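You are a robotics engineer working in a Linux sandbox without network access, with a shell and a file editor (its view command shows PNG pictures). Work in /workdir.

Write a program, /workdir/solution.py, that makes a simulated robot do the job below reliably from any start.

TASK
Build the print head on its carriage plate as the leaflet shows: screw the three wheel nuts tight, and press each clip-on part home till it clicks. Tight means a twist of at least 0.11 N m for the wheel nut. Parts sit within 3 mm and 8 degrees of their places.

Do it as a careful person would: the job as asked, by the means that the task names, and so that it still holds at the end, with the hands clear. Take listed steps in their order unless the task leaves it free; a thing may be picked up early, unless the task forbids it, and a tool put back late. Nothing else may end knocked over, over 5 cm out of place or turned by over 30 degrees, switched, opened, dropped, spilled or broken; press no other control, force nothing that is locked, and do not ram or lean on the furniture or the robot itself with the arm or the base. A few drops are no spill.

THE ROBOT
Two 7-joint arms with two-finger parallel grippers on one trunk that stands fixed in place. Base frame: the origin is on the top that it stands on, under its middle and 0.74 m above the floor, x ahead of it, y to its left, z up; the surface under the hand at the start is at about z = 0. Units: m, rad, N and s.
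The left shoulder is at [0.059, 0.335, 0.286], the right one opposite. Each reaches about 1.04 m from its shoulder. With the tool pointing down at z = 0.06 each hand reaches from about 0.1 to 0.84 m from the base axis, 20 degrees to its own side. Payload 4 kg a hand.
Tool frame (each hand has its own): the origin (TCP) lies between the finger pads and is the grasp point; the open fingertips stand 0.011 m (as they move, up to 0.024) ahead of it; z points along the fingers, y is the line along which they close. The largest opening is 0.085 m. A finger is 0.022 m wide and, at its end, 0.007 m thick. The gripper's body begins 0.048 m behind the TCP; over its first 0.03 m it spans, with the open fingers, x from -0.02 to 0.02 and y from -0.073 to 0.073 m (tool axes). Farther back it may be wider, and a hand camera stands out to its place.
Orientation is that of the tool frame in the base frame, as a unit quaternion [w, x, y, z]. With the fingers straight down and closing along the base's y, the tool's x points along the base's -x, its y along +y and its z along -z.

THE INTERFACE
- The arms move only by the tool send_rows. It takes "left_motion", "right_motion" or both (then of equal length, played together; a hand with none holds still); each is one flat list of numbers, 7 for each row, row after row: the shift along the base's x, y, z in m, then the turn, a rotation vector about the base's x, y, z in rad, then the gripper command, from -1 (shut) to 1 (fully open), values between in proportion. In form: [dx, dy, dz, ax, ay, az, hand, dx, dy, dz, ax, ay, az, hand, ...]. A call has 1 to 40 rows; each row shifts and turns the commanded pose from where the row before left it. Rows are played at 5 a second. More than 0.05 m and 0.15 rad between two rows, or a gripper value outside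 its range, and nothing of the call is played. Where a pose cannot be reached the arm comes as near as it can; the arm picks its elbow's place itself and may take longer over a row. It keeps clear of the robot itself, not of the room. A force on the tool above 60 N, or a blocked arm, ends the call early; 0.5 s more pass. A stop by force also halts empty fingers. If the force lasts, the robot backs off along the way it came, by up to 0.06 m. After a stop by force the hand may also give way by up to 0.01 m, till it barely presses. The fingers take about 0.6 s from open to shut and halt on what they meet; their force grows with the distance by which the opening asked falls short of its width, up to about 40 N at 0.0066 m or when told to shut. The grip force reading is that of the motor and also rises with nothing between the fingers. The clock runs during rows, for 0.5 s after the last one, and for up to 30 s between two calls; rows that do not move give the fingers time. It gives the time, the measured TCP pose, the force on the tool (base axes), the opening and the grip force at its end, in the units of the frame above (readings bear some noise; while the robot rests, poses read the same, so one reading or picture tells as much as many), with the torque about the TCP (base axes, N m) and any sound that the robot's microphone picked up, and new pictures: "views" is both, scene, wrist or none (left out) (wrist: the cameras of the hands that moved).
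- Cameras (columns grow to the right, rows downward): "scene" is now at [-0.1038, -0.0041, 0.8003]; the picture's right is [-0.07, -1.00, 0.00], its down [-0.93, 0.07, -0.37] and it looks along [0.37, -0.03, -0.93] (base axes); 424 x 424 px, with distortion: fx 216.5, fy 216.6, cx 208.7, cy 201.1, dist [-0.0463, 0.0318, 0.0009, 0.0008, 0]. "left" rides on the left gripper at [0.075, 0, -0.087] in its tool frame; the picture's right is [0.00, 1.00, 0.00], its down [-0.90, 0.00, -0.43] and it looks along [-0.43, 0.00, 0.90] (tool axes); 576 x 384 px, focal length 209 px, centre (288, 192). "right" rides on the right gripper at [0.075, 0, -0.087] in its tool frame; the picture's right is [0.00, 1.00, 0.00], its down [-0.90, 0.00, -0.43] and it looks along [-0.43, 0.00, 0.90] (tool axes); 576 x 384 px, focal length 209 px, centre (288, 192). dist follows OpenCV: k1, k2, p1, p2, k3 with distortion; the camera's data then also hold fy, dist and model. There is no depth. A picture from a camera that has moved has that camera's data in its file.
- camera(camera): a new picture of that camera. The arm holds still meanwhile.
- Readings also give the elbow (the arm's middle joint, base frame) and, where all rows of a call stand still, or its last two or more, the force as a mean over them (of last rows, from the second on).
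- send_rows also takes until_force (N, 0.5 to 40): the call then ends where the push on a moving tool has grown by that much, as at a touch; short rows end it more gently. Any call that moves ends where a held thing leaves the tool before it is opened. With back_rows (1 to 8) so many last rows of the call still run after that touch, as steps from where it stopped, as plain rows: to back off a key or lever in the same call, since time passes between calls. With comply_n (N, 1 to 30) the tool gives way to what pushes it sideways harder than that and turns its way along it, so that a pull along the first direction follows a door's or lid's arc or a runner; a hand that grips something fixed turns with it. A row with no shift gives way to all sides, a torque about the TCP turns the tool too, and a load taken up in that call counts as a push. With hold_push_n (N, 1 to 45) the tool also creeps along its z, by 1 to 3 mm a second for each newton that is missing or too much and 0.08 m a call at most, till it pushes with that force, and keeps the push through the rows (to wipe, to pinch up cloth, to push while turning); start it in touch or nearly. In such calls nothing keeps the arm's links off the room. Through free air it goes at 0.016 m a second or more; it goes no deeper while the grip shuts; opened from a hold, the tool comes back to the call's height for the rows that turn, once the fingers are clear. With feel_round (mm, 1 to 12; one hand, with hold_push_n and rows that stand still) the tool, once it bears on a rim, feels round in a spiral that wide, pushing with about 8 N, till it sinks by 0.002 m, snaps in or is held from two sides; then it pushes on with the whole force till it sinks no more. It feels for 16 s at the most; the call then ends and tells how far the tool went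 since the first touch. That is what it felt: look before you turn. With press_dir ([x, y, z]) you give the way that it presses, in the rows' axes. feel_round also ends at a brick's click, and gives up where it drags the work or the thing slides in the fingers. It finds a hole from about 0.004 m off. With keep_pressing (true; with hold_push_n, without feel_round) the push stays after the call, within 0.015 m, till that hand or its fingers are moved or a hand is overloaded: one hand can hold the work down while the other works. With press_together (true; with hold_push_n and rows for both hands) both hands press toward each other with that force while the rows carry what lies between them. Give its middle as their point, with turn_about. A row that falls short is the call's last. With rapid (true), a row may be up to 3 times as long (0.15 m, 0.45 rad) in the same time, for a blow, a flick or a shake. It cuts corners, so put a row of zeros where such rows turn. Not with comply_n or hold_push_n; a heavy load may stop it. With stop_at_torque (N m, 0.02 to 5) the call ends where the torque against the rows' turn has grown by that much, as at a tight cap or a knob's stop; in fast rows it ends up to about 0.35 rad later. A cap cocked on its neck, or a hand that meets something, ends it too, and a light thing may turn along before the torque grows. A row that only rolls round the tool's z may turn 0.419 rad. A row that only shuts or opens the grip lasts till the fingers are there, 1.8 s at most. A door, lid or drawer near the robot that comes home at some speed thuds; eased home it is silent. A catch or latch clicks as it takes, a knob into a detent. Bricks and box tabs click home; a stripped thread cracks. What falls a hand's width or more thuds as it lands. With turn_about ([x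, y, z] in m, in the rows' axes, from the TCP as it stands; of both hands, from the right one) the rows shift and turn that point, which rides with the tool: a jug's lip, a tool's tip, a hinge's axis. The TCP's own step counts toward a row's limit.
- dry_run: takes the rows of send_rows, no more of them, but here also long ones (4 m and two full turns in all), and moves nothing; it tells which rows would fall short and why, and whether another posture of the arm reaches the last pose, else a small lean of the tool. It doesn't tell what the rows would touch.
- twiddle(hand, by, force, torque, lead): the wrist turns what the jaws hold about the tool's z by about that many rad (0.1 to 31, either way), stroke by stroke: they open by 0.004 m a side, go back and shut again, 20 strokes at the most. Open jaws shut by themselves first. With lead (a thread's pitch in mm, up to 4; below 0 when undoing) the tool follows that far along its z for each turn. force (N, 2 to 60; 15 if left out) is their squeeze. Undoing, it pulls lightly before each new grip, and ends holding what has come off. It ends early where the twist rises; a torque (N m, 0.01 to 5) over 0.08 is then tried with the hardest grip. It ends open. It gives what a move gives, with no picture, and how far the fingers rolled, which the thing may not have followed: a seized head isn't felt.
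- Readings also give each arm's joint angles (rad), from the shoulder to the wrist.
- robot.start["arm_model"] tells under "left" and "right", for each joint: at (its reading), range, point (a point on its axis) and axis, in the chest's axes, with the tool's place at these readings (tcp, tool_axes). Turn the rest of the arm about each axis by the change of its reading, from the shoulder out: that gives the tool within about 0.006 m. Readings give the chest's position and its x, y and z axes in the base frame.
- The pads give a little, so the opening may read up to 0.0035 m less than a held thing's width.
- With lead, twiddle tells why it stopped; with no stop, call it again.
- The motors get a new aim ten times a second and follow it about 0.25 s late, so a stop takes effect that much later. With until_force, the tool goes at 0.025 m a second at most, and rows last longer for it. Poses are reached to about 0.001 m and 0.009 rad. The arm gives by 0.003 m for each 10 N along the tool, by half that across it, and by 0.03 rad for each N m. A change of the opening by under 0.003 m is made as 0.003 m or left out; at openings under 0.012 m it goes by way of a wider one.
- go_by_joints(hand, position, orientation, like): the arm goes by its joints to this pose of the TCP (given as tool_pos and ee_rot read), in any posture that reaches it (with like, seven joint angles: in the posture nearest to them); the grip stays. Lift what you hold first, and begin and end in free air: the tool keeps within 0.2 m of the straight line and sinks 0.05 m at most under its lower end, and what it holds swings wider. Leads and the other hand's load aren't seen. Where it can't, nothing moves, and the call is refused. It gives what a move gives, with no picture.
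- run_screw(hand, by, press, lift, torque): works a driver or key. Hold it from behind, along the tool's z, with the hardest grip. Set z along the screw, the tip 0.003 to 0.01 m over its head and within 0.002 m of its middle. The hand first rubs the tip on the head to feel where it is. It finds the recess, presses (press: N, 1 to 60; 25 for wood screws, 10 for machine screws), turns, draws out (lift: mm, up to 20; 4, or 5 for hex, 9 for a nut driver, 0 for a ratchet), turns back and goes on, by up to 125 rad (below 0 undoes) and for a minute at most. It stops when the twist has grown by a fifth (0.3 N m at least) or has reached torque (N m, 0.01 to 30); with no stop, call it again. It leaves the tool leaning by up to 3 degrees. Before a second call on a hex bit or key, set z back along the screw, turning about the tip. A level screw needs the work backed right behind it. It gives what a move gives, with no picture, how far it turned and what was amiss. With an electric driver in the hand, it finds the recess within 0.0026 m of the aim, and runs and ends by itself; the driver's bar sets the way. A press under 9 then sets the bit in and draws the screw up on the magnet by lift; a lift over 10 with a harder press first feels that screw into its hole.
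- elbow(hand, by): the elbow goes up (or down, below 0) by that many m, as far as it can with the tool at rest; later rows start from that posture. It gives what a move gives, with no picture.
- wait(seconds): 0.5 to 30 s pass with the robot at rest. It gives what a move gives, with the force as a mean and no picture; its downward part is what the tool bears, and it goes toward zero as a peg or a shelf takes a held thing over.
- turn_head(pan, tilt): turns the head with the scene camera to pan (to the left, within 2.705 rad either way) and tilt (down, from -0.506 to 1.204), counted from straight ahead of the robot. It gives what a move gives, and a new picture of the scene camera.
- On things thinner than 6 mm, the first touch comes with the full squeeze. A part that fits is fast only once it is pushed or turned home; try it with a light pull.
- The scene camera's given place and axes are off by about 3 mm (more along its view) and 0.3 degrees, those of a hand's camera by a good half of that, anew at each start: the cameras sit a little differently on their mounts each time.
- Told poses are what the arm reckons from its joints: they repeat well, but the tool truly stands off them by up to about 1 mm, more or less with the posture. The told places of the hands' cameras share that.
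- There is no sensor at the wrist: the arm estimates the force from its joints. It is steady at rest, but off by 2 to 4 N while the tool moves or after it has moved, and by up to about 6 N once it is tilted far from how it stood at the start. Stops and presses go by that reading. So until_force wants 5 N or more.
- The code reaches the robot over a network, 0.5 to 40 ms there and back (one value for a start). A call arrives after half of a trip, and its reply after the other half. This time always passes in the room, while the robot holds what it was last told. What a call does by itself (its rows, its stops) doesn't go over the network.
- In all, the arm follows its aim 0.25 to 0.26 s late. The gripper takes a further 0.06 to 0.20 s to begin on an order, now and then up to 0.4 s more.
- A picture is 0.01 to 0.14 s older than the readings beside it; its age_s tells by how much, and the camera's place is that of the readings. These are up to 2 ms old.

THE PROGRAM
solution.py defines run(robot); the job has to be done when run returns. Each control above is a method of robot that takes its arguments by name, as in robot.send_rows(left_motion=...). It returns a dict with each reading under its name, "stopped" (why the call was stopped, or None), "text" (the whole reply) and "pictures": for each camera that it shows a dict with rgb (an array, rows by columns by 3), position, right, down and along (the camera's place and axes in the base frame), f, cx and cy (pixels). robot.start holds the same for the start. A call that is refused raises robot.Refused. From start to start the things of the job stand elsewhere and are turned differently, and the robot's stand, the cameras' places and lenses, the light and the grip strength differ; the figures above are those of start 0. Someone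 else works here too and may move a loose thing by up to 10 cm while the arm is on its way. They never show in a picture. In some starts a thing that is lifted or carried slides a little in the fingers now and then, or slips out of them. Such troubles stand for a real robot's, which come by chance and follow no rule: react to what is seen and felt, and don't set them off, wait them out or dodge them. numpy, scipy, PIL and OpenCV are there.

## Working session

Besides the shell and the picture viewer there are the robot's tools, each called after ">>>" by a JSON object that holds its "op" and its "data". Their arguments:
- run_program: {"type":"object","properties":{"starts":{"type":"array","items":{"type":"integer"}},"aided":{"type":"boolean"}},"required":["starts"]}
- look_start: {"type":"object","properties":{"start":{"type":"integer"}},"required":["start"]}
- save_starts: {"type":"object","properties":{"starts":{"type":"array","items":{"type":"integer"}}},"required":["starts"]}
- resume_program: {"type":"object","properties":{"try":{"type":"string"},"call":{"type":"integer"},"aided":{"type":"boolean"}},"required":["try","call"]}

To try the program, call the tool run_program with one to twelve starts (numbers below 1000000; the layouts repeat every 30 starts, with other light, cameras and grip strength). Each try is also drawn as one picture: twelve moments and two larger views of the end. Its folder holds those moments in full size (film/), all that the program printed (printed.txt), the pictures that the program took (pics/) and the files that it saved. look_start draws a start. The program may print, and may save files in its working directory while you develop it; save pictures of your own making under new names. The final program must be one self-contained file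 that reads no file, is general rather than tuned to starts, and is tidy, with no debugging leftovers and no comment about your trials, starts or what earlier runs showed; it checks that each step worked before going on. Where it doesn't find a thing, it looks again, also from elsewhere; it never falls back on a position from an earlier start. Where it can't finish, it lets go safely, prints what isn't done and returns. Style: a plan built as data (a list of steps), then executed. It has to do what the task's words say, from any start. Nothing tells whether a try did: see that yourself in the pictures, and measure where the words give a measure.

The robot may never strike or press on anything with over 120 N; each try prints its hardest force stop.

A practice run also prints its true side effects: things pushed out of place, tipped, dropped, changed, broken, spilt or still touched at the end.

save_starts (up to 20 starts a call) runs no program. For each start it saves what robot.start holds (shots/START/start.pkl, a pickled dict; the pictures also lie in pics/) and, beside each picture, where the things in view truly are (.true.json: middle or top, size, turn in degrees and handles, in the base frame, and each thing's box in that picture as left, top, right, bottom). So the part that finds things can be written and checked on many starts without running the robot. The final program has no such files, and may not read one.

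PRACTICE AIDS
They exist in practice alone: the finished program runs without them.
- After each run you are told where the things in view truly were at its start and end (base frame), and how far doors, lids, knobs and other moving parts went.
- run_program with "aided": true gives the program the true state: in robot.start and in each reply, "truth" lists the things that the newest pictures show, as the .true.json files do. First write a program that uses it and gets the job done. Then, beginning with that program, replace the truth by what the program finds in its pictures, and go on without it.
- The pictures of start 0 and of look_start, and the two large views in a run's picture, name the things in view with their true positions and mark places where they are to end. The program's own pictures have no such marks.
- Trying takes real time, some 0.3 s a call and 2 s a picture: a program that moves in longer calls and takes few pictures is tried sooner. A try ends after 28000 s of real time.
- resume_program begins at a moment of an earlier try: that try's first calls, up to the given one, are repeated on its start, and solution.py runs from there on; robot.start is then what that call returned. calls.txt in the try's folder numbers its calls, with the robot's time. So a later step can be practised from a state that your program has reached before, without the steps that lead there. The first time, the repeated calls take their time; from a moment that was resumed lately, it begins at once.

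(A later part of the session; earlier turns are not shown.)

```bash
cd /workdir && ls -la . src dev && cat mk.sh && wc -l src/*.py dev/*.py
```

```text
.:
total 11896
drwxr-xr-x  8 agent agent    4096 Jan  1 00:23 .
drwxr-xr-x 22 root  root     4096 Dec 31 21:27 ..
drwxr-xr-x  2 agent agent    4096 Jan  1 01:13 dev
-rw-r--r--  1 agent agent     365 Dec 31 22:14 geo.py
-rwxr-xr-x  1 agent agent     122 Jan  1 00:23 mk.sh
drwxr-xr-x  2 agent agent    4096 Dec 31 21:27 pics
-rw-r--r--  1 agent agent  996905 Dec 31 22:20 row0a.png
-rw-r--r--  1 agent agent  706454 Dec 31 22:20 row0b.png
-rw-r--r--  1 agent agent 1084265 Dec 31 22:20 row1a.png
-rw-r--r--  1 agent agent  768827 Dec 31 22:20 row1b.png
-rw-r--r--  1 agent agent 1050042 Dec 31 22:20 row2a.png
-rw-r--r--  1 agent agent  601337 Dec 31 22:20 row2b.png
drwxr-xr-x 24 agent agent    4096 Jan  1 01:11 runs
drwxr-xr-x 32 agent agent    4096 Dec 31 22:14 shots
-rw-r--r--  1 agent agent   30223 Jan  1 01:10 solution.py
drwxr-xr-x  2 agent agent    4096 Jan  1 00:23 src
drwxr-xr-x  3 agent agent    4096 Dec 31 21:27 start0
-rw-r--r--  1 agent agent     612 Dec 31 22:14 tab.py
-rw-r--r--  1 agent agent  888440 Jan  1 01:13 v.png
-rw-r--r--  1 agent agent 3116924 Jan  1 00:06 v2.png
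-rw-r--r--  1 agent agent 2160881 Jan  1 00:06 v3.png
-rw-r--r--  1 agent agent  709814 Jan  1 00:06 v4.png

dev:
total 128
drwxr-xr-x 2 agent agent 4096 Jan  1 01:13 .
drwxr-xr-x 8 agent agent 4096 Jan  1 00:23 ..
-rw-r--r-- 1 agent agent  473 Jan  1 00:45 a1.py
-rw-r--r-- 1 agent agent 1177 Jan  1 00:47 a2.py
-rw-r--r-- 1 agent agent  173 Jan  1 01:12 a3.py
-rw-r--r-- 1 agent agent 1432 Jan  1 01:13 a4.py
-rw-r--r-- 1 agent agent 5177 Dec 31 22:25 base.py
-rw-r--r-- 1 agent agent  459 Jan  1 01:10 chk.py
-rw-r--r-- 1 agent agent  814 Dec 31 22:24 crop.py
-rw-r--r-- 1 agent agent 2788 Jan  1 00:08 dimfit.py
-rw-r--r-- 1 agent agent 1015 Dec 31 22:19 e1.py
-rw-r--r-- 1 agent agent 1586 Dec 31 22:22 e2.py
-rw-r--r-- 1 agent agent 3308 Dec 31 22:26 e3.py
-rw-r--r-- 1 agent agent 3505 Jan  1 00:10 fitparts.py
-rw-r--r-- 1 agent agent 1393 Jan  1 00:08 fitplate.py
-rw-r--r-- 1 agent agent 1046 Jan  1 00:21 gprof.py
-rw-r--r-- 1 agent agent  965 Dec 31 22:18 leafplane.py
-rw-r--r-- 1 agent agent  867 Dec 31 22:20 mosaic.py
-rw-r--r-- 1 agent agent  442 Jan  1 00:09 mounts22.pkl
-rw-r--r-- 1 agent agent 1347 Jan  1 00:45 off.py
-rw-r--r-- 1 agent agent  774 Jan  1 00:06 ortho.py
-rw-r--r-- 1 agent agent 3406 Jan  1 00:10 partdefs.py
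-rw-r--r-- 1 agent agent  815 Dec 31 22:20 show.py
-rw-r--r-- 1 agent agent  552 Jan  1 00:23 t_ik.py
-rw-r--r-- 1 agent agent 3771 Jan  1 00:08 vis0.py
-rw-r--r-- 1 agent agent 5726 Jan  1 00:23 x1.py
-rw-r--r-- 1 agent agent 6577 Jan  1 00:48 x2.py
-rw-r--r-- 1 agent agent 1169 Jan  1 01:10 x3.py
-rw-r--r-- 1 agent agent 1016 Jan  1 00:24 xlib.py

src:
total 44
drwxr-xr-x 2 agent agent 4096 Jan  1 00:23 .
drwxr-xr-x 8 agent agent 4096 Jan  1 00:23 ..
-rw-r--r-- 1 agent agent 7358 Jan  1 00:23 a_geom.py
-rw-r--r-- 1 agent agent 5257 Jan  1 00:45 b_parts.py
-rw-r--r-- 1 agent agent 8495 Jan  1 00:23 c_fit.py
-rw-r--r-- 1 agent agent 6928 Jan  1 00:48 e_arm.py
#!/bin/bash
cd /workdir; cat src/*.py "$@" > solution.py && python3 -c "import ast;ast.parse(open('solution.py').read())"
  183 src/a_geom.py
  114 src/b_parts.py
  160 src/c_fit.py
  143 src/e_arm.py
    9 dev/a1.py
   13 dev/a2.py
    3 dev/a3.py
   18 dev/a4.py
   95 dev/base.py
    6 dev/chk.py
   16 dev/crop.py
   42 dev/dimfit.py
   18 dev/e1.py
   31 dev/e2.py
   45 dev/e3.py
   49 dev/fitparts.py
   19 dev/fitplate.py
   18 dev/gprof.py
   16 dev/leafplane.py
   16 dev/mosaic.py
   21 dev/off.py
   12 dev/ortho.py
   43 dev/partdefs.py
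   15 dev/show.py
    8 dev/t_ik.py
   60 dev/vis0.py
   84 dev/x1.py
   99 dev/x2.py
   16 dev/x3.py
   15 dev/xlib.py
 1387 total
```

```bash
cd /workdir && cat src/a_geom.py src/b_parts.py
```

```text
"""Builds the print head on its carriage plate, in the order of the leaflet.

Lengths of shapes are given in mm, everything else in m and rad. A part's own frame is the one it has
on the finished plate: x to the right, y towards the wheels, z up, the origin under its middle.
"""
from collections import namedtuple
from dataclasses import dataclass, field
from functools import lru_cache

import cv2
import numpy as np
from scipy.spatial import ConvexHull
from scipy.spatial.transform import Rotation

MM = 0.001
UP = np.array([0.0, 0.0, 1.0])


# ---------------------------------------------------------------- poses (4 x 4 matrices)

def turn(vector):
    return Rotation.from_rotvec(vector).as_matrix()


def turn_of(matrix):
    return Rotation.from_matrix(matrix[:3, :3]).as_rotvec()


def pose(place=(0, 0, 0), rotation=np.eye(3)):
    result = np.eye(4)
    result[:3, :3], result[:3, 3] = rotation, place
    return result


def spin(x=0.0, y=0.0, z=0.0):
    return pose(rotation=turn([x, y, z]))


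def shift(x=0.0, y=0.0, z=0.0):
    return pose((x, y, z))


def inverse(frame):
    return pose(-frame[:3, :3].T @ frame[:3, 3], frame[:3, :3].T)


def apply(frame, points):
    return np.asarray(points) @ frame[:3, :3].T + frame[:3, 3]


def twisted(frame, twist):
    """The frame after a small shift and turn, both in its own axes."""
    return frame @ pose(twist[:3], turn(twist[3:]))


def twist_between(first, second):
    step = inverse(first) @ second
    return np.r_[step[:3, 3], turn_of(step)]


def norm(vector):
    return np.linalg.norm(vector, axis=-1)


def unit(vector):
    return vector / (norm(vector)[..., None] + 1e-12)


def wrap(angle):
    return (angle + np.pi) % (2 * np.pi) - np.pi


# ---------------------------------------------------------------- shapes made of convex pieces

Piece = namedtuple("Piece", "corners paint")
Mark = namedtuple("Mark", "line normal")


def box(x0, x1, y0, y1, z0, z1, paint):
    return Piece(MM * np.array([(x, y, z) for x in (x0, x1) for y in (y0, y1) for z in (z0, z1)]), paint)


def prism(outline, z0, z1, paint):
    return Piece(MM * np.array([(x, y, z) for x, y in outline for z in (z0, z1)]), paint)


def circle(radius, z, at=(0, 0)):
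    angles = np.linspace(0, 2 * np.pi, 25)
    return np.c_[at[0] + 1.005 * radius * np.cos(angles), at[1] + 1.005 * radius * np.sin(angles), np.full(25, z)]


def lathe(profile, paint, at=(0, 0)):
    """A round piece about z, from (radius, z) pairs."""
    return Piece(MM * np.vstack([circle(radius, z, at)[:-1] for radius, z in profile]), paint)


def lathe_y(profile, height, paint):
    """A round piece about a line along y, from (radius, y) pairs."""
    return Piece(lathe(profile, paint).corners[:, [0, 2, 1]] + MM * height * UP, paint)


def ring(radius, z, facing=1, at=(0, 0)):
    return Mark(MM * circle(radius, z, at), facing * UP)


def frame_mark(x, y, z, facing=1):
    return Mark(MM * np.array([(-x, -y, z), (x, -y, z), (x, y, z), (-x, y, z), (-x, -y, z)]), facing * UP)


class Solid:
    """Convex pieces that can hide things and be bumped into."""

    def __init__(self, pieces):
        self.pieces = pieces
        self.hulls = [ConvexHull(piece.corners) for piece in pieces]
        faces = [hull.equations[np.unique(hull.equations.round(5) + 0.0, axis=0, return_index=True)[1]]
                 for hull in self.hulls]
        self.planes = np.vstack(faces)
        self.firsts = np.cumsum([0] + [len(face) for face in faces[:-1]])
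        self.corners = np.vstack([piece.corners for piece in pieces])
        self.middle = (self.corners.min(0) + self.corners.max(0)) / 2
        self.radius = norm(self.corners - self.middle).max()

    def gaps(self, points):
        """Distance of each point from each piece, below zero inside it."""
        return np.maximum.reduceat(points @ self.planes[:, :3].T + self.planes[:, 3], self.firsts, axis=1)

    def hides(self, points, eye, grown=-0.12 * MM):
        """Which points have a piece between them and the eye."""
        height = points @ self.planes[:, :3].T + self.planes[:, 3] - grown
        slope = (eye - points) @ self.planes[:, :3].T
        crossing = -height / np.where(np.abs(slope) < 1e-12, 1e-12, slope)
        enter = np.maximum.reduceat(np.where(slope <= -1e-12, crossing, 0), self.firsts, axis=1)
        leave = np.minimum.reduceat(np.where(slope > -1e-12, crossing, 1), self.firsts, axis=1)
        return (np.maximum(enter, 0) < np.minimum(leave, 1)).any(1)


class Shape(Solid):
    """A solid with sample points on its edges and faces, to lay over pictures."""

    def __init__(self, pieces, marks=(), spacing=1.3 * MM):
        super().__init__(pieces)
        self.paints = np.array([piece.paint for piece in pieces])
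        edges = [edge for index in range(len(pieces)) for edge in self._edges_of(index)]
        edges += [(a, b, mark.normal, mark.normal, -1) for mark in marks for a, b in zip(mark.line, mark.line[1:])]
        rows = []
        for a, b, left, right, index in edges:
            count = max(1, round(norm(b - a) / spacing))
            rows += [np.r_[a + (b - a) * (k + 0.5) / count, unit(b - a), left, right, index, norm(b - a) / count]
                     for k in range(count)]
        rows = np.array(rows)
        owner = rows[:, 12].astype(int)
        alike = (self.paints[None] == self.paints[owner][:, None]) & (np.arange(len(pieces)) != owner[:, None])
        buried = (self.gaps(rows[:, :3]) < np.where(alike, 0.05 * MM, -0.1 * MM)).any(1) & (owner >= 0)
        rows, self.owner = rows[~buried], owner[~buried]
        self.points, self.along, self.left, self.right = (rows[:, k:k + 3] for k in (0, 3, 6, 9))
        self.length = rows[:, 13]
        self.rounded = ((self.left * self.right).sum(1) > 0.94) & (self.owner >= 0)
        self.skin, self.skin_normal, self.skin_owner = self._skin(1.7 * spacing)

    def _edges_of(self, index):
        hull = self.hulls[index]
        for face, (corners, neighbours) in enumerate(zip(hull.simplices, hull.neighbors)):
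            for opposite, other in enumerate(neighbours):
                left, right = hull.equations[face, :3], hull.equations[other, :3]
                if other > face and left @ right < 0.9995:
                    a, b = hull.points[np.delete(corners, opposite)]
                    yield a, b, left, right, index

    def _skin(self, spacing):
        """Points spread evenly over the outer faces, with their normals and pieces."""
        triangles = np.vstack([hull.points[hull.simplices] for hull in self.hulls])
        normals = np.vstack([hull.equations[:, :3] for hull in self.hulls])
        owners = np.concatenate([np.full(len(hull.simplices), k) for k, hull in enumerate(self.hulls)])
        sides = triangles[:, 1:] - triangles[:, :1]
        total = np.cumsum(norm(np.cross(sides[:, 0], sides[:, 1])) / 2)
        chosen = np.searchsorted(total, np.arange(spacing ** 2 / 2, total[-1], spacing ** 2))
        weights = np.arange(len(chosen))[:, None] * np.array([0.75488, 0.56984]) % 1
        weights = np.where(weights.sum(1, keepdims=True) > 1, 1 - weights, weights)
        points = triangles[chosen, 0] + np.einsum("nk,nkd->nd", weights, sides[chosen])
        outside = self.gaps(points + 0.1 * MM * normals[chosen]).min(1) > 0
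        return points[outside], normals[chosen][outside], owners[chosen][outside]



# ---------------------------------------------------------------- the parts, the plate and the hand

# Where a part can be taken: the point between the pads, the axis they close along, the width there.
Handle = namedtuple("Handle", "point axis width")


def handle(point, axis, width):
    return Handle(MM * np.array(point, float), np.eye(3)["xyz".index(axis)], MM * width)


@dataclass(eq=False)
class Kind:
    name: str
    shape: Shape
    handles: list
    turns: int = 1              # how many turns about z leave it the same; 0 if it is round
    two_sided: bool = False     # whether it is the same upside down


def both_sides(x0, x1, *rest):
    return [box(x0, x1, *rest), box(-x1, -x0, *rest)]


SPACER = Kind("spacer", Shape(
    [lathe([(6, 0), (6, 10)], "red")], [ring(3.65, 10), ring(3.65, 0, -1)], 1.0 * MM),
    [handle((0, 0, 5), "x", 12)], turns=0, two_sided=True)
WHEEL = Kind("wheel", Shape(
    [lathe([(9.5, 0), (12, 2.5), (12, 7.5), (9.5, 10)], "black")],
    [ring(8.3, 10), ring(2.9, 10), ring(8.3, 0, -1), ring(2.9, 0, -1)]),
    [handle((0, 0, 5), "x", 24)], turns=0, two_sided=True)
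NUT = Kind("nut", Shape(
    [lathe([(10.3, 6), (10.3, 14)], "blue"), lathe([(6, 0), (6, 6)], "blue")], [ring(2.6, 14), ring(3.6, 0, -1)]),
    [handle((0, 0, 10), "x", 20.6)], turns=0)
SADDLE = Kind("saddle", Shape(
    [box(-13.5, 13.5, -30, 27, 0, 7, "green"), box(-18, 18, -30, -25.2, 0, 7, "green"),
     box(-18, 18, 12.2, 27, 0, 7, "green"), *both_sides(10, 13.5, -11.5, 10, 6, 12, "green"),
     *both_sides(6.7, 13.7, 17.1, 22.1, 6, 31.6, "green")]),
    [handle((0, -1, 6), "x", 27)])
HOT_END = Kind("hot end", Shape(
    [lathe_y([(11, -11), (11, 13.1)], 11, "metal"), lathe_y([(7.9, 13.1), (7.9, 18.5)], 11, "metal"),
     lathe_y([(6, 18.5), (6, 24.6)], 11, "metal"), lathe_y([(7.9, 24.6), (7.9, 28.7)], 11, "metal"),
     box(-7.8, 7.8, -25.3, -14.8, 1, 17.7, "red"), lathe_y([(3.5, -25.3), (3.5, -28.5), (0.7, -31.2)], 11, "brass")]),
    [handle((0, 1, 11), "x", 22)])
CLAMP = Kind("clamp", Shape(
    [box(-16.8, 16.8, -5.5, 5.5, 0, 11, "orange")]),
    [handle((0, 0, 5.5), "x", 33.6), handle((0, 0, 5.5), "y", 11)], turns=2)
SHROUD = Kind("shroud", Shape(
    [*both_sides(14.2, 18.2, -18.2, 18.2, 0, 31, "white"), box(-18.2, 18.2, -18.2, 18.2, 31, 37.5, "white")],
    [frame_mark(16, 16, 37.5), ring(13, 35.5), ring(13, 31, -1)]),
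    [handle((0, 0, 28), "x", 36.4)], turns=2)
FAN = Kind("fan", Shape(
    [box(-15, 15, -15, 15, 0, 10, "black")], [ring(6.5, 10)]),
    [handle((0, 0, 6), "x", 30)], turns=4)
GUARD = Kind("guard", Shape(
    [box(-17.8, 17.8, -17.8, 17.8, 0, 8.7, "yellow")]),
    [handle((0, 0, 5), "x", 35.6)], turns=4)
BLOWER = Kind("blower", Shape(
    [box(-15, 15, -15, 15, 0, 13, "black"),
     prism([(-13.5, -15), (8, -15), (-18.2, -32), (-23.8, -29.2)], 0, 9.6, "teal")], [ring(5.7, 13)]),
    [handle((0, 0, 6.5), "x", 30), handle((12, 0, 6.5), "y", 30)])
PROBE = Kind("probe", Shape(
    [box(-7, 7, -14, 14, 0, 15, "purple"), lathe_y([(5, -14), (5, -20), (3.1, -24)], 8, "white"),
     lathe_y([(0.8, -24), (0.8, -32)], 8, "metal")]),
    [handle((0, 0, 7.5), "x", 14)])
BELT_GRIP = Kind("belt grip", Shape(
    [box(-9, 9, -7.5, 7.5, 0, 9, "grey"), box(-9, 9, -7.5, -1, 9, 15, "grey"), box(-9, 9, 1, 7.5, 9, 15, "grey")]),
    [handle((0, 0, 6), "x", 18), handle((0, 0, 6), "y", 15)], turns=2)

STUDS = [(-35, 58), (35, 58), (0, 18)]
STUD_HEIGHT = 32.5
BOSSES = [(-56, 16, 4.75, 3.75), (56, 16, 4.75, 3.75), (-50, -40, 3.75, 8.75), (50, -40, 6.75, 8.75),
          (0, -34, 4.75, 13.75)]
PLATE_HALF = (71.5, 75.5)
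PLATE_TOP = 0.013


def plate_shape():
    """Studs, bosses and those stretches of the rim that the jig leaves free."""
    x, y = PLATE_HALF
    stretches = [[(a * x, b * 15, 0), (a * x, b * 55, 0)] for a in (1, -1) for b in (1, -1)]
    stretches += [[(b * 15, a * y, 0), (b * 52, a * y, 0)] for a in (1, -1) for b in (1, -1)]
    pieces = [box(u - w, u + w, v - d, v + d, 0, 3, "black") for u, v, w, d in BOSSES]
    pieces += [lathe([(2.5, 0), (2.5, STUD_HEIGHT)], "metal", at) for at in STUDS]
    return Shape(pieces, [Mark(MM * np.array(line), UP) for line in stretches], 1.8 * MM)


PLATE = plate_shape()


def fingertip(opening):
    """How far the fingertips stand ahead of the TCP; they swing on links."""
    return np.sqrt(0.05715 ** 2 - (opening / 2 - 0.0049) ** 2) - 0.032


WRIST = [lathe([(48, -260), (48, -85)], "hand"), box(30, 92, -17, 17, -122, -78, "hand")]


def hand_pieces(opening):
    tip, half = fingertip(opening) / MM, opening / 2 / MM
    pieces = [box(-22, 22, -45, 45, -85, -48, "hand")]
    for side in (1, -1):
        link = [(6.5, 6), (11, 6), (12.7, 10), (35, 48), (42, 65), (6.5, 48)]
        knuckle = [(half - 1, tip - 40), (half + 12, tip - 39), (half + 40, tip - 65), (66, -70), (6, -62)]
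        pieces += [box(-11, 11, side * half, side * (half + 6.7), tip - 38, tip, "hand"),
                   Piece(MM * np.array([(x, side * (half + y), tip - z) for x in (-8, 8) for y, z in link]), "hand"),
                   Piece(MM * np.array([(x, side * y, z) for x in (-19.5, 19.5) for y, z in knuckle]), "hand")]
    return pieces


@lru_cache(maxsize=None)
def hand_solid(millimetres):
    return Solid(hand_pieces(millimetres * MM))
```

```bash
cd /workdir && cat src/c_fit.py src/e_arm.py
```

```text
# ---------------------------------------------------------------- laying shapes over pictures

Edges = namedtuple("Edges", "points found across weight")


class View:
    """One picture of a hand's camera, with what stood in the way when it was taken."""

    def __init__(self, picture, arm):
        self.arm, self.tool = arm, arm.tool
        axes = np.array([picture["right"], picture["down"], picture["along"]]).T
        self.told = pose(picture["position"], Rotation.from_matrix(axes).as_matrix())
        self.focal, self.centre = picture["f"], np.array([picture["cx"], picture["cy"]]) - 0.5
        self.rgb = picture["rgb"]
        self.image = cv2.GaussianBlur(self.rgb.astype(np.float32), (0, 0), 0.6)
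        self.size = np.array(self.rgb.shape[1::-1])
        self.blinds = [(hand_solid(round(arm.opening / MM)), self.tool)]

    @property
    def camera(self):
        return self.told @ self.arm.trim

    def project(self, points):
        local = apply(inverse(self.camera), points)
        return local[..., :2] / np.maximum(local[..., 2:], 0.005) * self.focal + self.centre

    def ray(self, pixels):
        flat = (np.asarray(pixels) - self.centre) / self.focal
        return np.concatenate([flat, np.ones_like(flat[..., :1])], axis=-1) @ self.camera[:3, :3].T

    def on_level(self, pixels, height):
        eye, ray = self.camera[:3, 3], self.ray(pixels)
        return eye + ray * ((height - eye[2]) / np.minimum(ray[..., 2], -1e-3))[..., None]

    def sample(self, pixels, image=None):
        pixels = np.asarray(pixels, np.float32)
        return cv2.remap(self.image if image is None else image, pixels[..., 0], pixels[..., 1], cv2.INTER_LINEAR,
                         borderMode=cv2.BORDER_REPLICATE)

    def shows(self, points, others=()):
        """Which points are in the frame and hidden neither by the hand nor by the other solids."""
        pixels, eye = self.project(points), self.camera[:3, 3]
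        shown = ((pixels > 4) & (pixels < self.size - 5)).all(1)
        for solid, frame in [*self.blinds, *others]:
            back = inverse(frame)
            local, source = apply(back, points), apply(back, eye)
            way = unit(source - local)
            near = shown & (norm(np.cross(solid.middle - local, way)) < solid.radius)
            if near.any():
                shown[near] = ~solid.hides(local[near], source, 0.6 * MM)
        return shown

    def outline(self, shape, frame, others=()):
        """Indices of the shape's edge points that show, and whether each lies on a silhouette."""
        eye = apply(inverse(frame), self.camera[:3, 3])
        way = unit(eye - shape.points)
        left, right = (shape.left * way).sum(1), (shape.right * way).sum(1)
        silhouette = (left > 0) != (right > 0)
        chosen = np.flatnonzero(np.where(shape.rounded, silhouette, np.maximum(left, right) > 0.05))
        chosen = chosen[self.shows(apply(frame, shape.points[chosen]), others)]
        chosen = chosen[~shape.hides(shape.points[chosen], eye)]
        return chosen, silhouette[chosen]

    def edges(self, shape, frame, reach, others=()):
        """The picture's edges within so many pixels of the shape's."""
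        chosen, silhouette = self.outline(shape, frame, others)
        if len(chosen) < 3:
            return Edges(np.zeros((0, 3)), np.zeros((0, 2)), np.zeros((0, 2)), np.zeros(0))
        points = shape.points[chosen]
        pixels = self.project(apply(frame, points))
        along = unit(self.project(apply(frame, points + 0.1 * MM * shape.along[chosen])) - pixels)
        across = along[:, ::-1] * [1, -1]
        steps = np.arange(-reach - 1, reach + 1.01, 0.5)
        lines = pixels[:, None] + steps[:, None] * across[:, None]
        profile = sum(self.sample(lines + aside * along[:, None]) for aside in (-0.8, 0, 0.8)) / 3
        slope = norm(profile[:, 2:] - profile[:, :-2])
        before, here, after = slope[:, :-2], slope[:, 1:-1], slope[:, 2:]
        merit = np.minimum(here, 40 + 0.2 * here) * (here >= before) * (here > after)
        merit *= np.exp(-0.5 * (steps[2:-2] / (0.8 * reach)) ** 2)
        best = np.arange(len(chosen)), merit.argmax(1)
        bend = np.minimum(before[best] - 2 * here[best] + after[best], -1e-6)
        offset = steps[2:-2][best[1]] + 0.5 * np.clip(0.5 * (before[best] - after[best]) / bend, -0.5, 0.5)
        weight = np.clip((here[best] - 5) / 20, 0, 1) * (merit[best] > 0)
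        weight *= np.minimum(shape.length[chosen] / (1.3 * MM), 1.5)

        # A crease that runs close beside another edge is blurred into it.
        apart = pixels[None] - pixels[:, None]
        sideways = np.abs((apart * across[:, None]).sum(2))
        beside = (np.abs((apart * along[:, None]).sum(2)) < 1.5) & (sideways > 0.5) & (np.abs(across @ across.T) > 0.8)
        weight *= np.where(silhouette, 1, np.clip((np.where(beside, sideways, 9).min(1) - 2.5) / 2, 0, 1))
        return Edges(points, pixels + offset[:, None] * across, across, weight)


def spread(shifts, turns):
    """Standard deviations of a pose, from mm and degrees along or about x, y and z."""
    return np.r_[MM * np.broadcast_to(shifts, 3), np.radians(np.broadcast_to(turns, 3))]


def edge_equations(view, frame, edges, reach):
    """Weighted misses in pixels, and how a twist of the shape and one of the camera change them."""
    relative = inverse(view.camera) @ frame
    local = apply(relative, edges.points)
    flat = local[:, :2] / local[:, 2:]
    miss = ((flat * view.focal + view.centre - edges.found) * edges.across).sum(1)
    pull = np.c_[edges.across, -(edges.across * flat).sum(1)] * view.focal / local[:, 2:]
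    own = pull @ relative[:3, :3]
    trust = np.sqrt(edges.weight / (1 + (miss / max(0.35, reach / 4)) ** 2)) / max(0.6, reach / 3)
    return (trust * miss, trust[:, None] * np.c_[own, np.cross(edges.points, own)],
            -trust[:, None] * np.c_[pull, np.cross(local, pull)])


def fit(views, shape, guess, doubt, reaches=(4, 3, 2, 1.5, 1.5), others=(), level=False):
    """The pose near the guess at which the shape's edges lie on those of the pictures.

    The doubt is along the shape's own axes or, with level, along the base's.
    """
    frame = guess
    axes = np.kron(np.eye(2), guess[:3, :3] if level else np.eye(3)) / doubt[:, None]
    for reach in reaches:
        found = [view.edges(shape, frame, reach, others) for view in views]
        for _ in range(2):
            misses, slopes, _ = zip(*(edge_equations(view, frame, edges, reach) for view, edges in zip(views, found)))
            misses, slopes = np.concatenate([*misses, axes @ twist_between(guess, frame)]), np.vstack([*slopes, axes])
            frame = twisted(frame, -np.linalg.solve(slopes.T @ slopes, slopes.T @ misses))
    return frame


def agreement(views, shape, frame, others=()):
    """The share of the shape's edges that the pictures confirm, and how many edge points show."""
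    hits = []
    for view in views:
        edges = view.edges(shape, frame, 2, others)
        miss = norm(view.project(apply(frame, edges.points)) - edges.found)
        hits.append(np.minimum(3 * edges.weight, 1) * np.exp(-0.5 * (miss / 0.6) ** 2))
    hits = np.concatenate(hits)
    return (hits.mean() if len(hits) else 0.0), len(hits)


def calibrate(views, guess, others=()):
    """Finds the plate, and with it how each hand's camera sits on its mount."""
    arms = list(dict.fromkeys(view.arm for view in views))
    doubts = np.concatenate([spread((20, 20, 0.01), (0.05, 0.05, 10))] + [spread(3, 0.4)] * len(arms))
    frame = guess
    for reach in (7, 5, 4, 3, 2, 2, 1.5, 1.5):
        found = [view.edges(PLATE, frame, reach, others) for view in views]
        for _ in range(2):
            off = [twist_between(guess, frame)] + [twist_between(np.eye(4), arm.trim) for arm in arms]
            misses, slopes = [np.concatenate(off) / doubts], [np.diag(1 / doubts)]
            for view, edges in zip(views, found):
                miss, by_plate, by_camera = edge_equations(view, frame, edges, reach)
                misses.append(miss)
                slopes.append(np.hstack([by_plate] + [by_camera * (arm is view.arm) for arm in arms]))
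            misses, slopes = np.concatenate(misses), np.vstack(slopes)
            step = -np.linalg.solve(slopes.T @ slopes, slopes.T @ misses).reshape(-1, 6)
            frame = twisted(frame, step[0])
            for arm, twist in zip(arms, step[1:]):
                arm.trim = twisted(arm.trim, twist)
    return frame


# ---------------------------------------------------------------- the arms

DOWN = pose(rotation=np.diag([-1.0, 1.0, -1.0]))
WIDEST = 0.085


def pointing_down(x, y, z, yaw):
    """The tool upright; its camera stands on the side that the yaw points away from."""
    return shift(x, y, z) @ spin(z=yaw) @ DOWN


class Chain:
    """Kinematics of one arm, kept to postures with the elbow straight up."""

    def __init__(self, model, chest):
        self.rest = np.array(model["at"])
        self.points, self.axes = np.array(model["point"]) + chest, unit(np.array(model["axis"]))
        self.low, self.high = np.array(model["range"]).T
        self.tool = pose(np.array(model["tcp"]) + chest, Rotation.from_matrix(np.array(model["tool_axes"]).T).as_matrix())
        self.shoulder = self.points[1]
        self.wrist_length = (self.tool[:3, 3] - self.points[5]) @ self.tool[:3, 2]

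    def forward(self, joints):
        """The tool's pose, and a point and the direction of each joint's axis."""
        rotation, offset, points, axes = np.eye(3), np.zeros(3), [], []
        for point, axis, step in zip(self.points, self.axes, turn(self.axes * (joints - self.rest)[:, None])):
            points.append(rotation @ point + offset)
            axes.append(rotation @ axis)
            rotation, offset = rotation @ step, offset + rotation @ (point - step @ point)
        return pose(offset, rotation) @ self.tool, np.array(points), np.array(axes)

    def bearing(self, tool):
        wrist = tool[:3, 3] - self.wrist_length * tool[:3, 2] - self.shoulder
        return np.arctan2(wrist[1], wrist[0])

    def _settle(self, tool, joints):
        for _ in range(25):
            reached, points, axes = self.forward(joints)
            miss = np.r_[tool[:3, 3] - reached[:3, 3], 0.3 * turn_of(tool @ inverse(reached)), -0.3 * joints[2]]
            if np.abs(miss).max() < 5e-4:
                return wrap(joints)
            slopes = np.vstack([np.cross(axes, reached[:3, 3] - points).T, 0.3 * axes.T, 0.3 * np.eye(7)[2]])
            step = np.linalg.solve(slopes.T @ slopes + 1e-4 * np.eye(7), slopes.T @ miss)
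            joints = joints + step / max(1, np.abs(step).max() / 0.6)
        return None

    def solve(self, tool, margin=0.04):
        """Joint angles for a pose of the tool, or None."""
        joints = np.array([self.bearing(tool) * self.axes[0, 2], 0.6, 0, 1.8, 0, 0.8, 0])
        reached = self.forward(joints)[0]
        axes = reached[:3, :3].T @ tool[:3, :3]
        joints[6] = np.arctan2(axes[1, 0] - axes[0, 1], axes[0, 0] + axes[1, 1]) * np.sign(self.axes[6] @ self.tool[:3, 2])
        joints = self._settle(tool, joints)
        if joints is not None and abs(joints[4]) > np.pi / 2:
            joints = wrap(joints * [1, 1, 1, 1, 1, -1, 1] + np.pi * np.array([0, 0, 0, 0, 1, 0, 1]))
        if joints is None or (joints < self.low + margin).any() or (joints > self.high - margin).any():
            return None
        return joints


class Arm:
    """One arm with its gripper and camera."""

    def __init__(self, robot, side):
        self.robot, self.side, self.reply = robot, side, robot.start
        self.chain = Chain(robot.start["arm_model"][side], np.array(robot.start["chest position"]))
        self.trim = np.eye(4)
        self.asked = WIDEST
        self.aim = self.tool
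        self.clicks = 0

    def reading(self, name):
        return np.array(self.reply[f"{self.side}_{name}"])

    @property
    def tool(self):
        w, x, y, z = self.reading("ee_rot")
        return pose(self.reading("tool_pos"), Rotation.from_quat([x, y, z, w]).as_matrix())

    @property
    def opening(self):
        return float(self.reading("grip_width"))

    def call(self, control, **arguments):
        self.reply = getattr(self.robot, control)(**arguments)
        self.aim = self.tool
        self.clicks += self.reply["text"].count("snap")
        return self.reply["stopped"]

    def look(self):
        return View(self.robot.camera(camera=self.side)["pictures"][self.side], self)

    def follow(self, path, opening=None, pace=0.04, roll=0.145, pause=0, **options):
        """Sends the tool through the poses; tells why it stopped early, or None.

        Rows count from the commanded pose, about which the readings scatter; `aim` keeps track of it.
        """
        self.asked = self.asked if opening is None else min(opening, WIDEST)
        grip, rows, poses = 2 * self.asked / WIDEST - 1, [], [self.aim]
        for target in path:
            step = np.r_[target[:3, 3] - poses[-1][:3, 3], turn_of(target @ inverse(poses[-1]))]
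            count = max(1, int(np.ceil(max(norm(step[:3]) / pace, norm(step[3:]) / roll))))
            for _ in range(count):
                rows.append([*(step / count), grip])
                poses.append(pose(poses[-1][:3, 3] + step[:3] / count, turn(step[3:] / count) @ poses[-1][:3, :3]))
        rows, poses = rows + [[0] * 6 + [grip]] * pause, poses[1:] + poses[-1:] * pause
        for first in range(0, len(rows), 40):
            stopped = self.call("send_rows", **{f"{self.side}_motion": np.ravel(rows[first:first + 40]).tolist()}, **options)
            if stopped:
                return stopped
        miss = twist_between(poses[-1], self.tool)
        if norm(miss[:3]) < 2.5 * MM and norm(miss[3:]) < 0.03:
            self.aim = twisted(poses[-1], 0.2 * miss)
        return None

    def grip(self, opening):
        return self.follow([self.aim], opening)

    def route(self, start, goal, ends):
        """Poses from start to goal on a straight line, turning as the joints would."""
        count = max(2, int(np.ceil(max(norm(goal[:3, 3] - start[:3, 3]) / 0.035, np.abs(ends[1] - ends[0]).max() / 0.1))))
        path = []
        for share in np.arange(1, count) / count:
            swung = self.chain.forward(ends[0] + share * (ends[1] - ends[0]))[0]
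            step = pose(start[:3, 3] + share * (goal[:3, 3] - start[:3, 3]), swung[:3, :3])
            out = (step[:3, 3] - self.chain.wrist_length * step[:3, 2] - self.chain.shoulder)[:2]
            step[:2, 3] += unit(out) * max(0, min(0.29, norm(out) + 0.6 * min(share, 1 - share)) - norm(out))
            step[:3, :3] = turn((self.chain.bearing(step) - self.chain.bearing(swung)) * UP) @ step[:3, :3]
            path.append(step)
        return path + [goal]

    def travel(self, goal, opening=None):
        """Goes through free air to the goal."""
        ends = self.reading("joint angles"), self.chain.solve(goal)
        return self.follow(self.route(self.aim, goal, ends), opening, pause=1)

    def swing(self, goal):
        """Goes to the goal by the joints, which also sets the elbow straight up."""
        x, y, z, w = Rotation.from_matrix(goal[:3, :3]).as_quat().tolist()
        self.call("go_by_joints", hand=self.side, position=goal[:3, 3].tolist(), orientation=[w, x, y, z],
                  like=self.chain.solve(goal).tolist())
```

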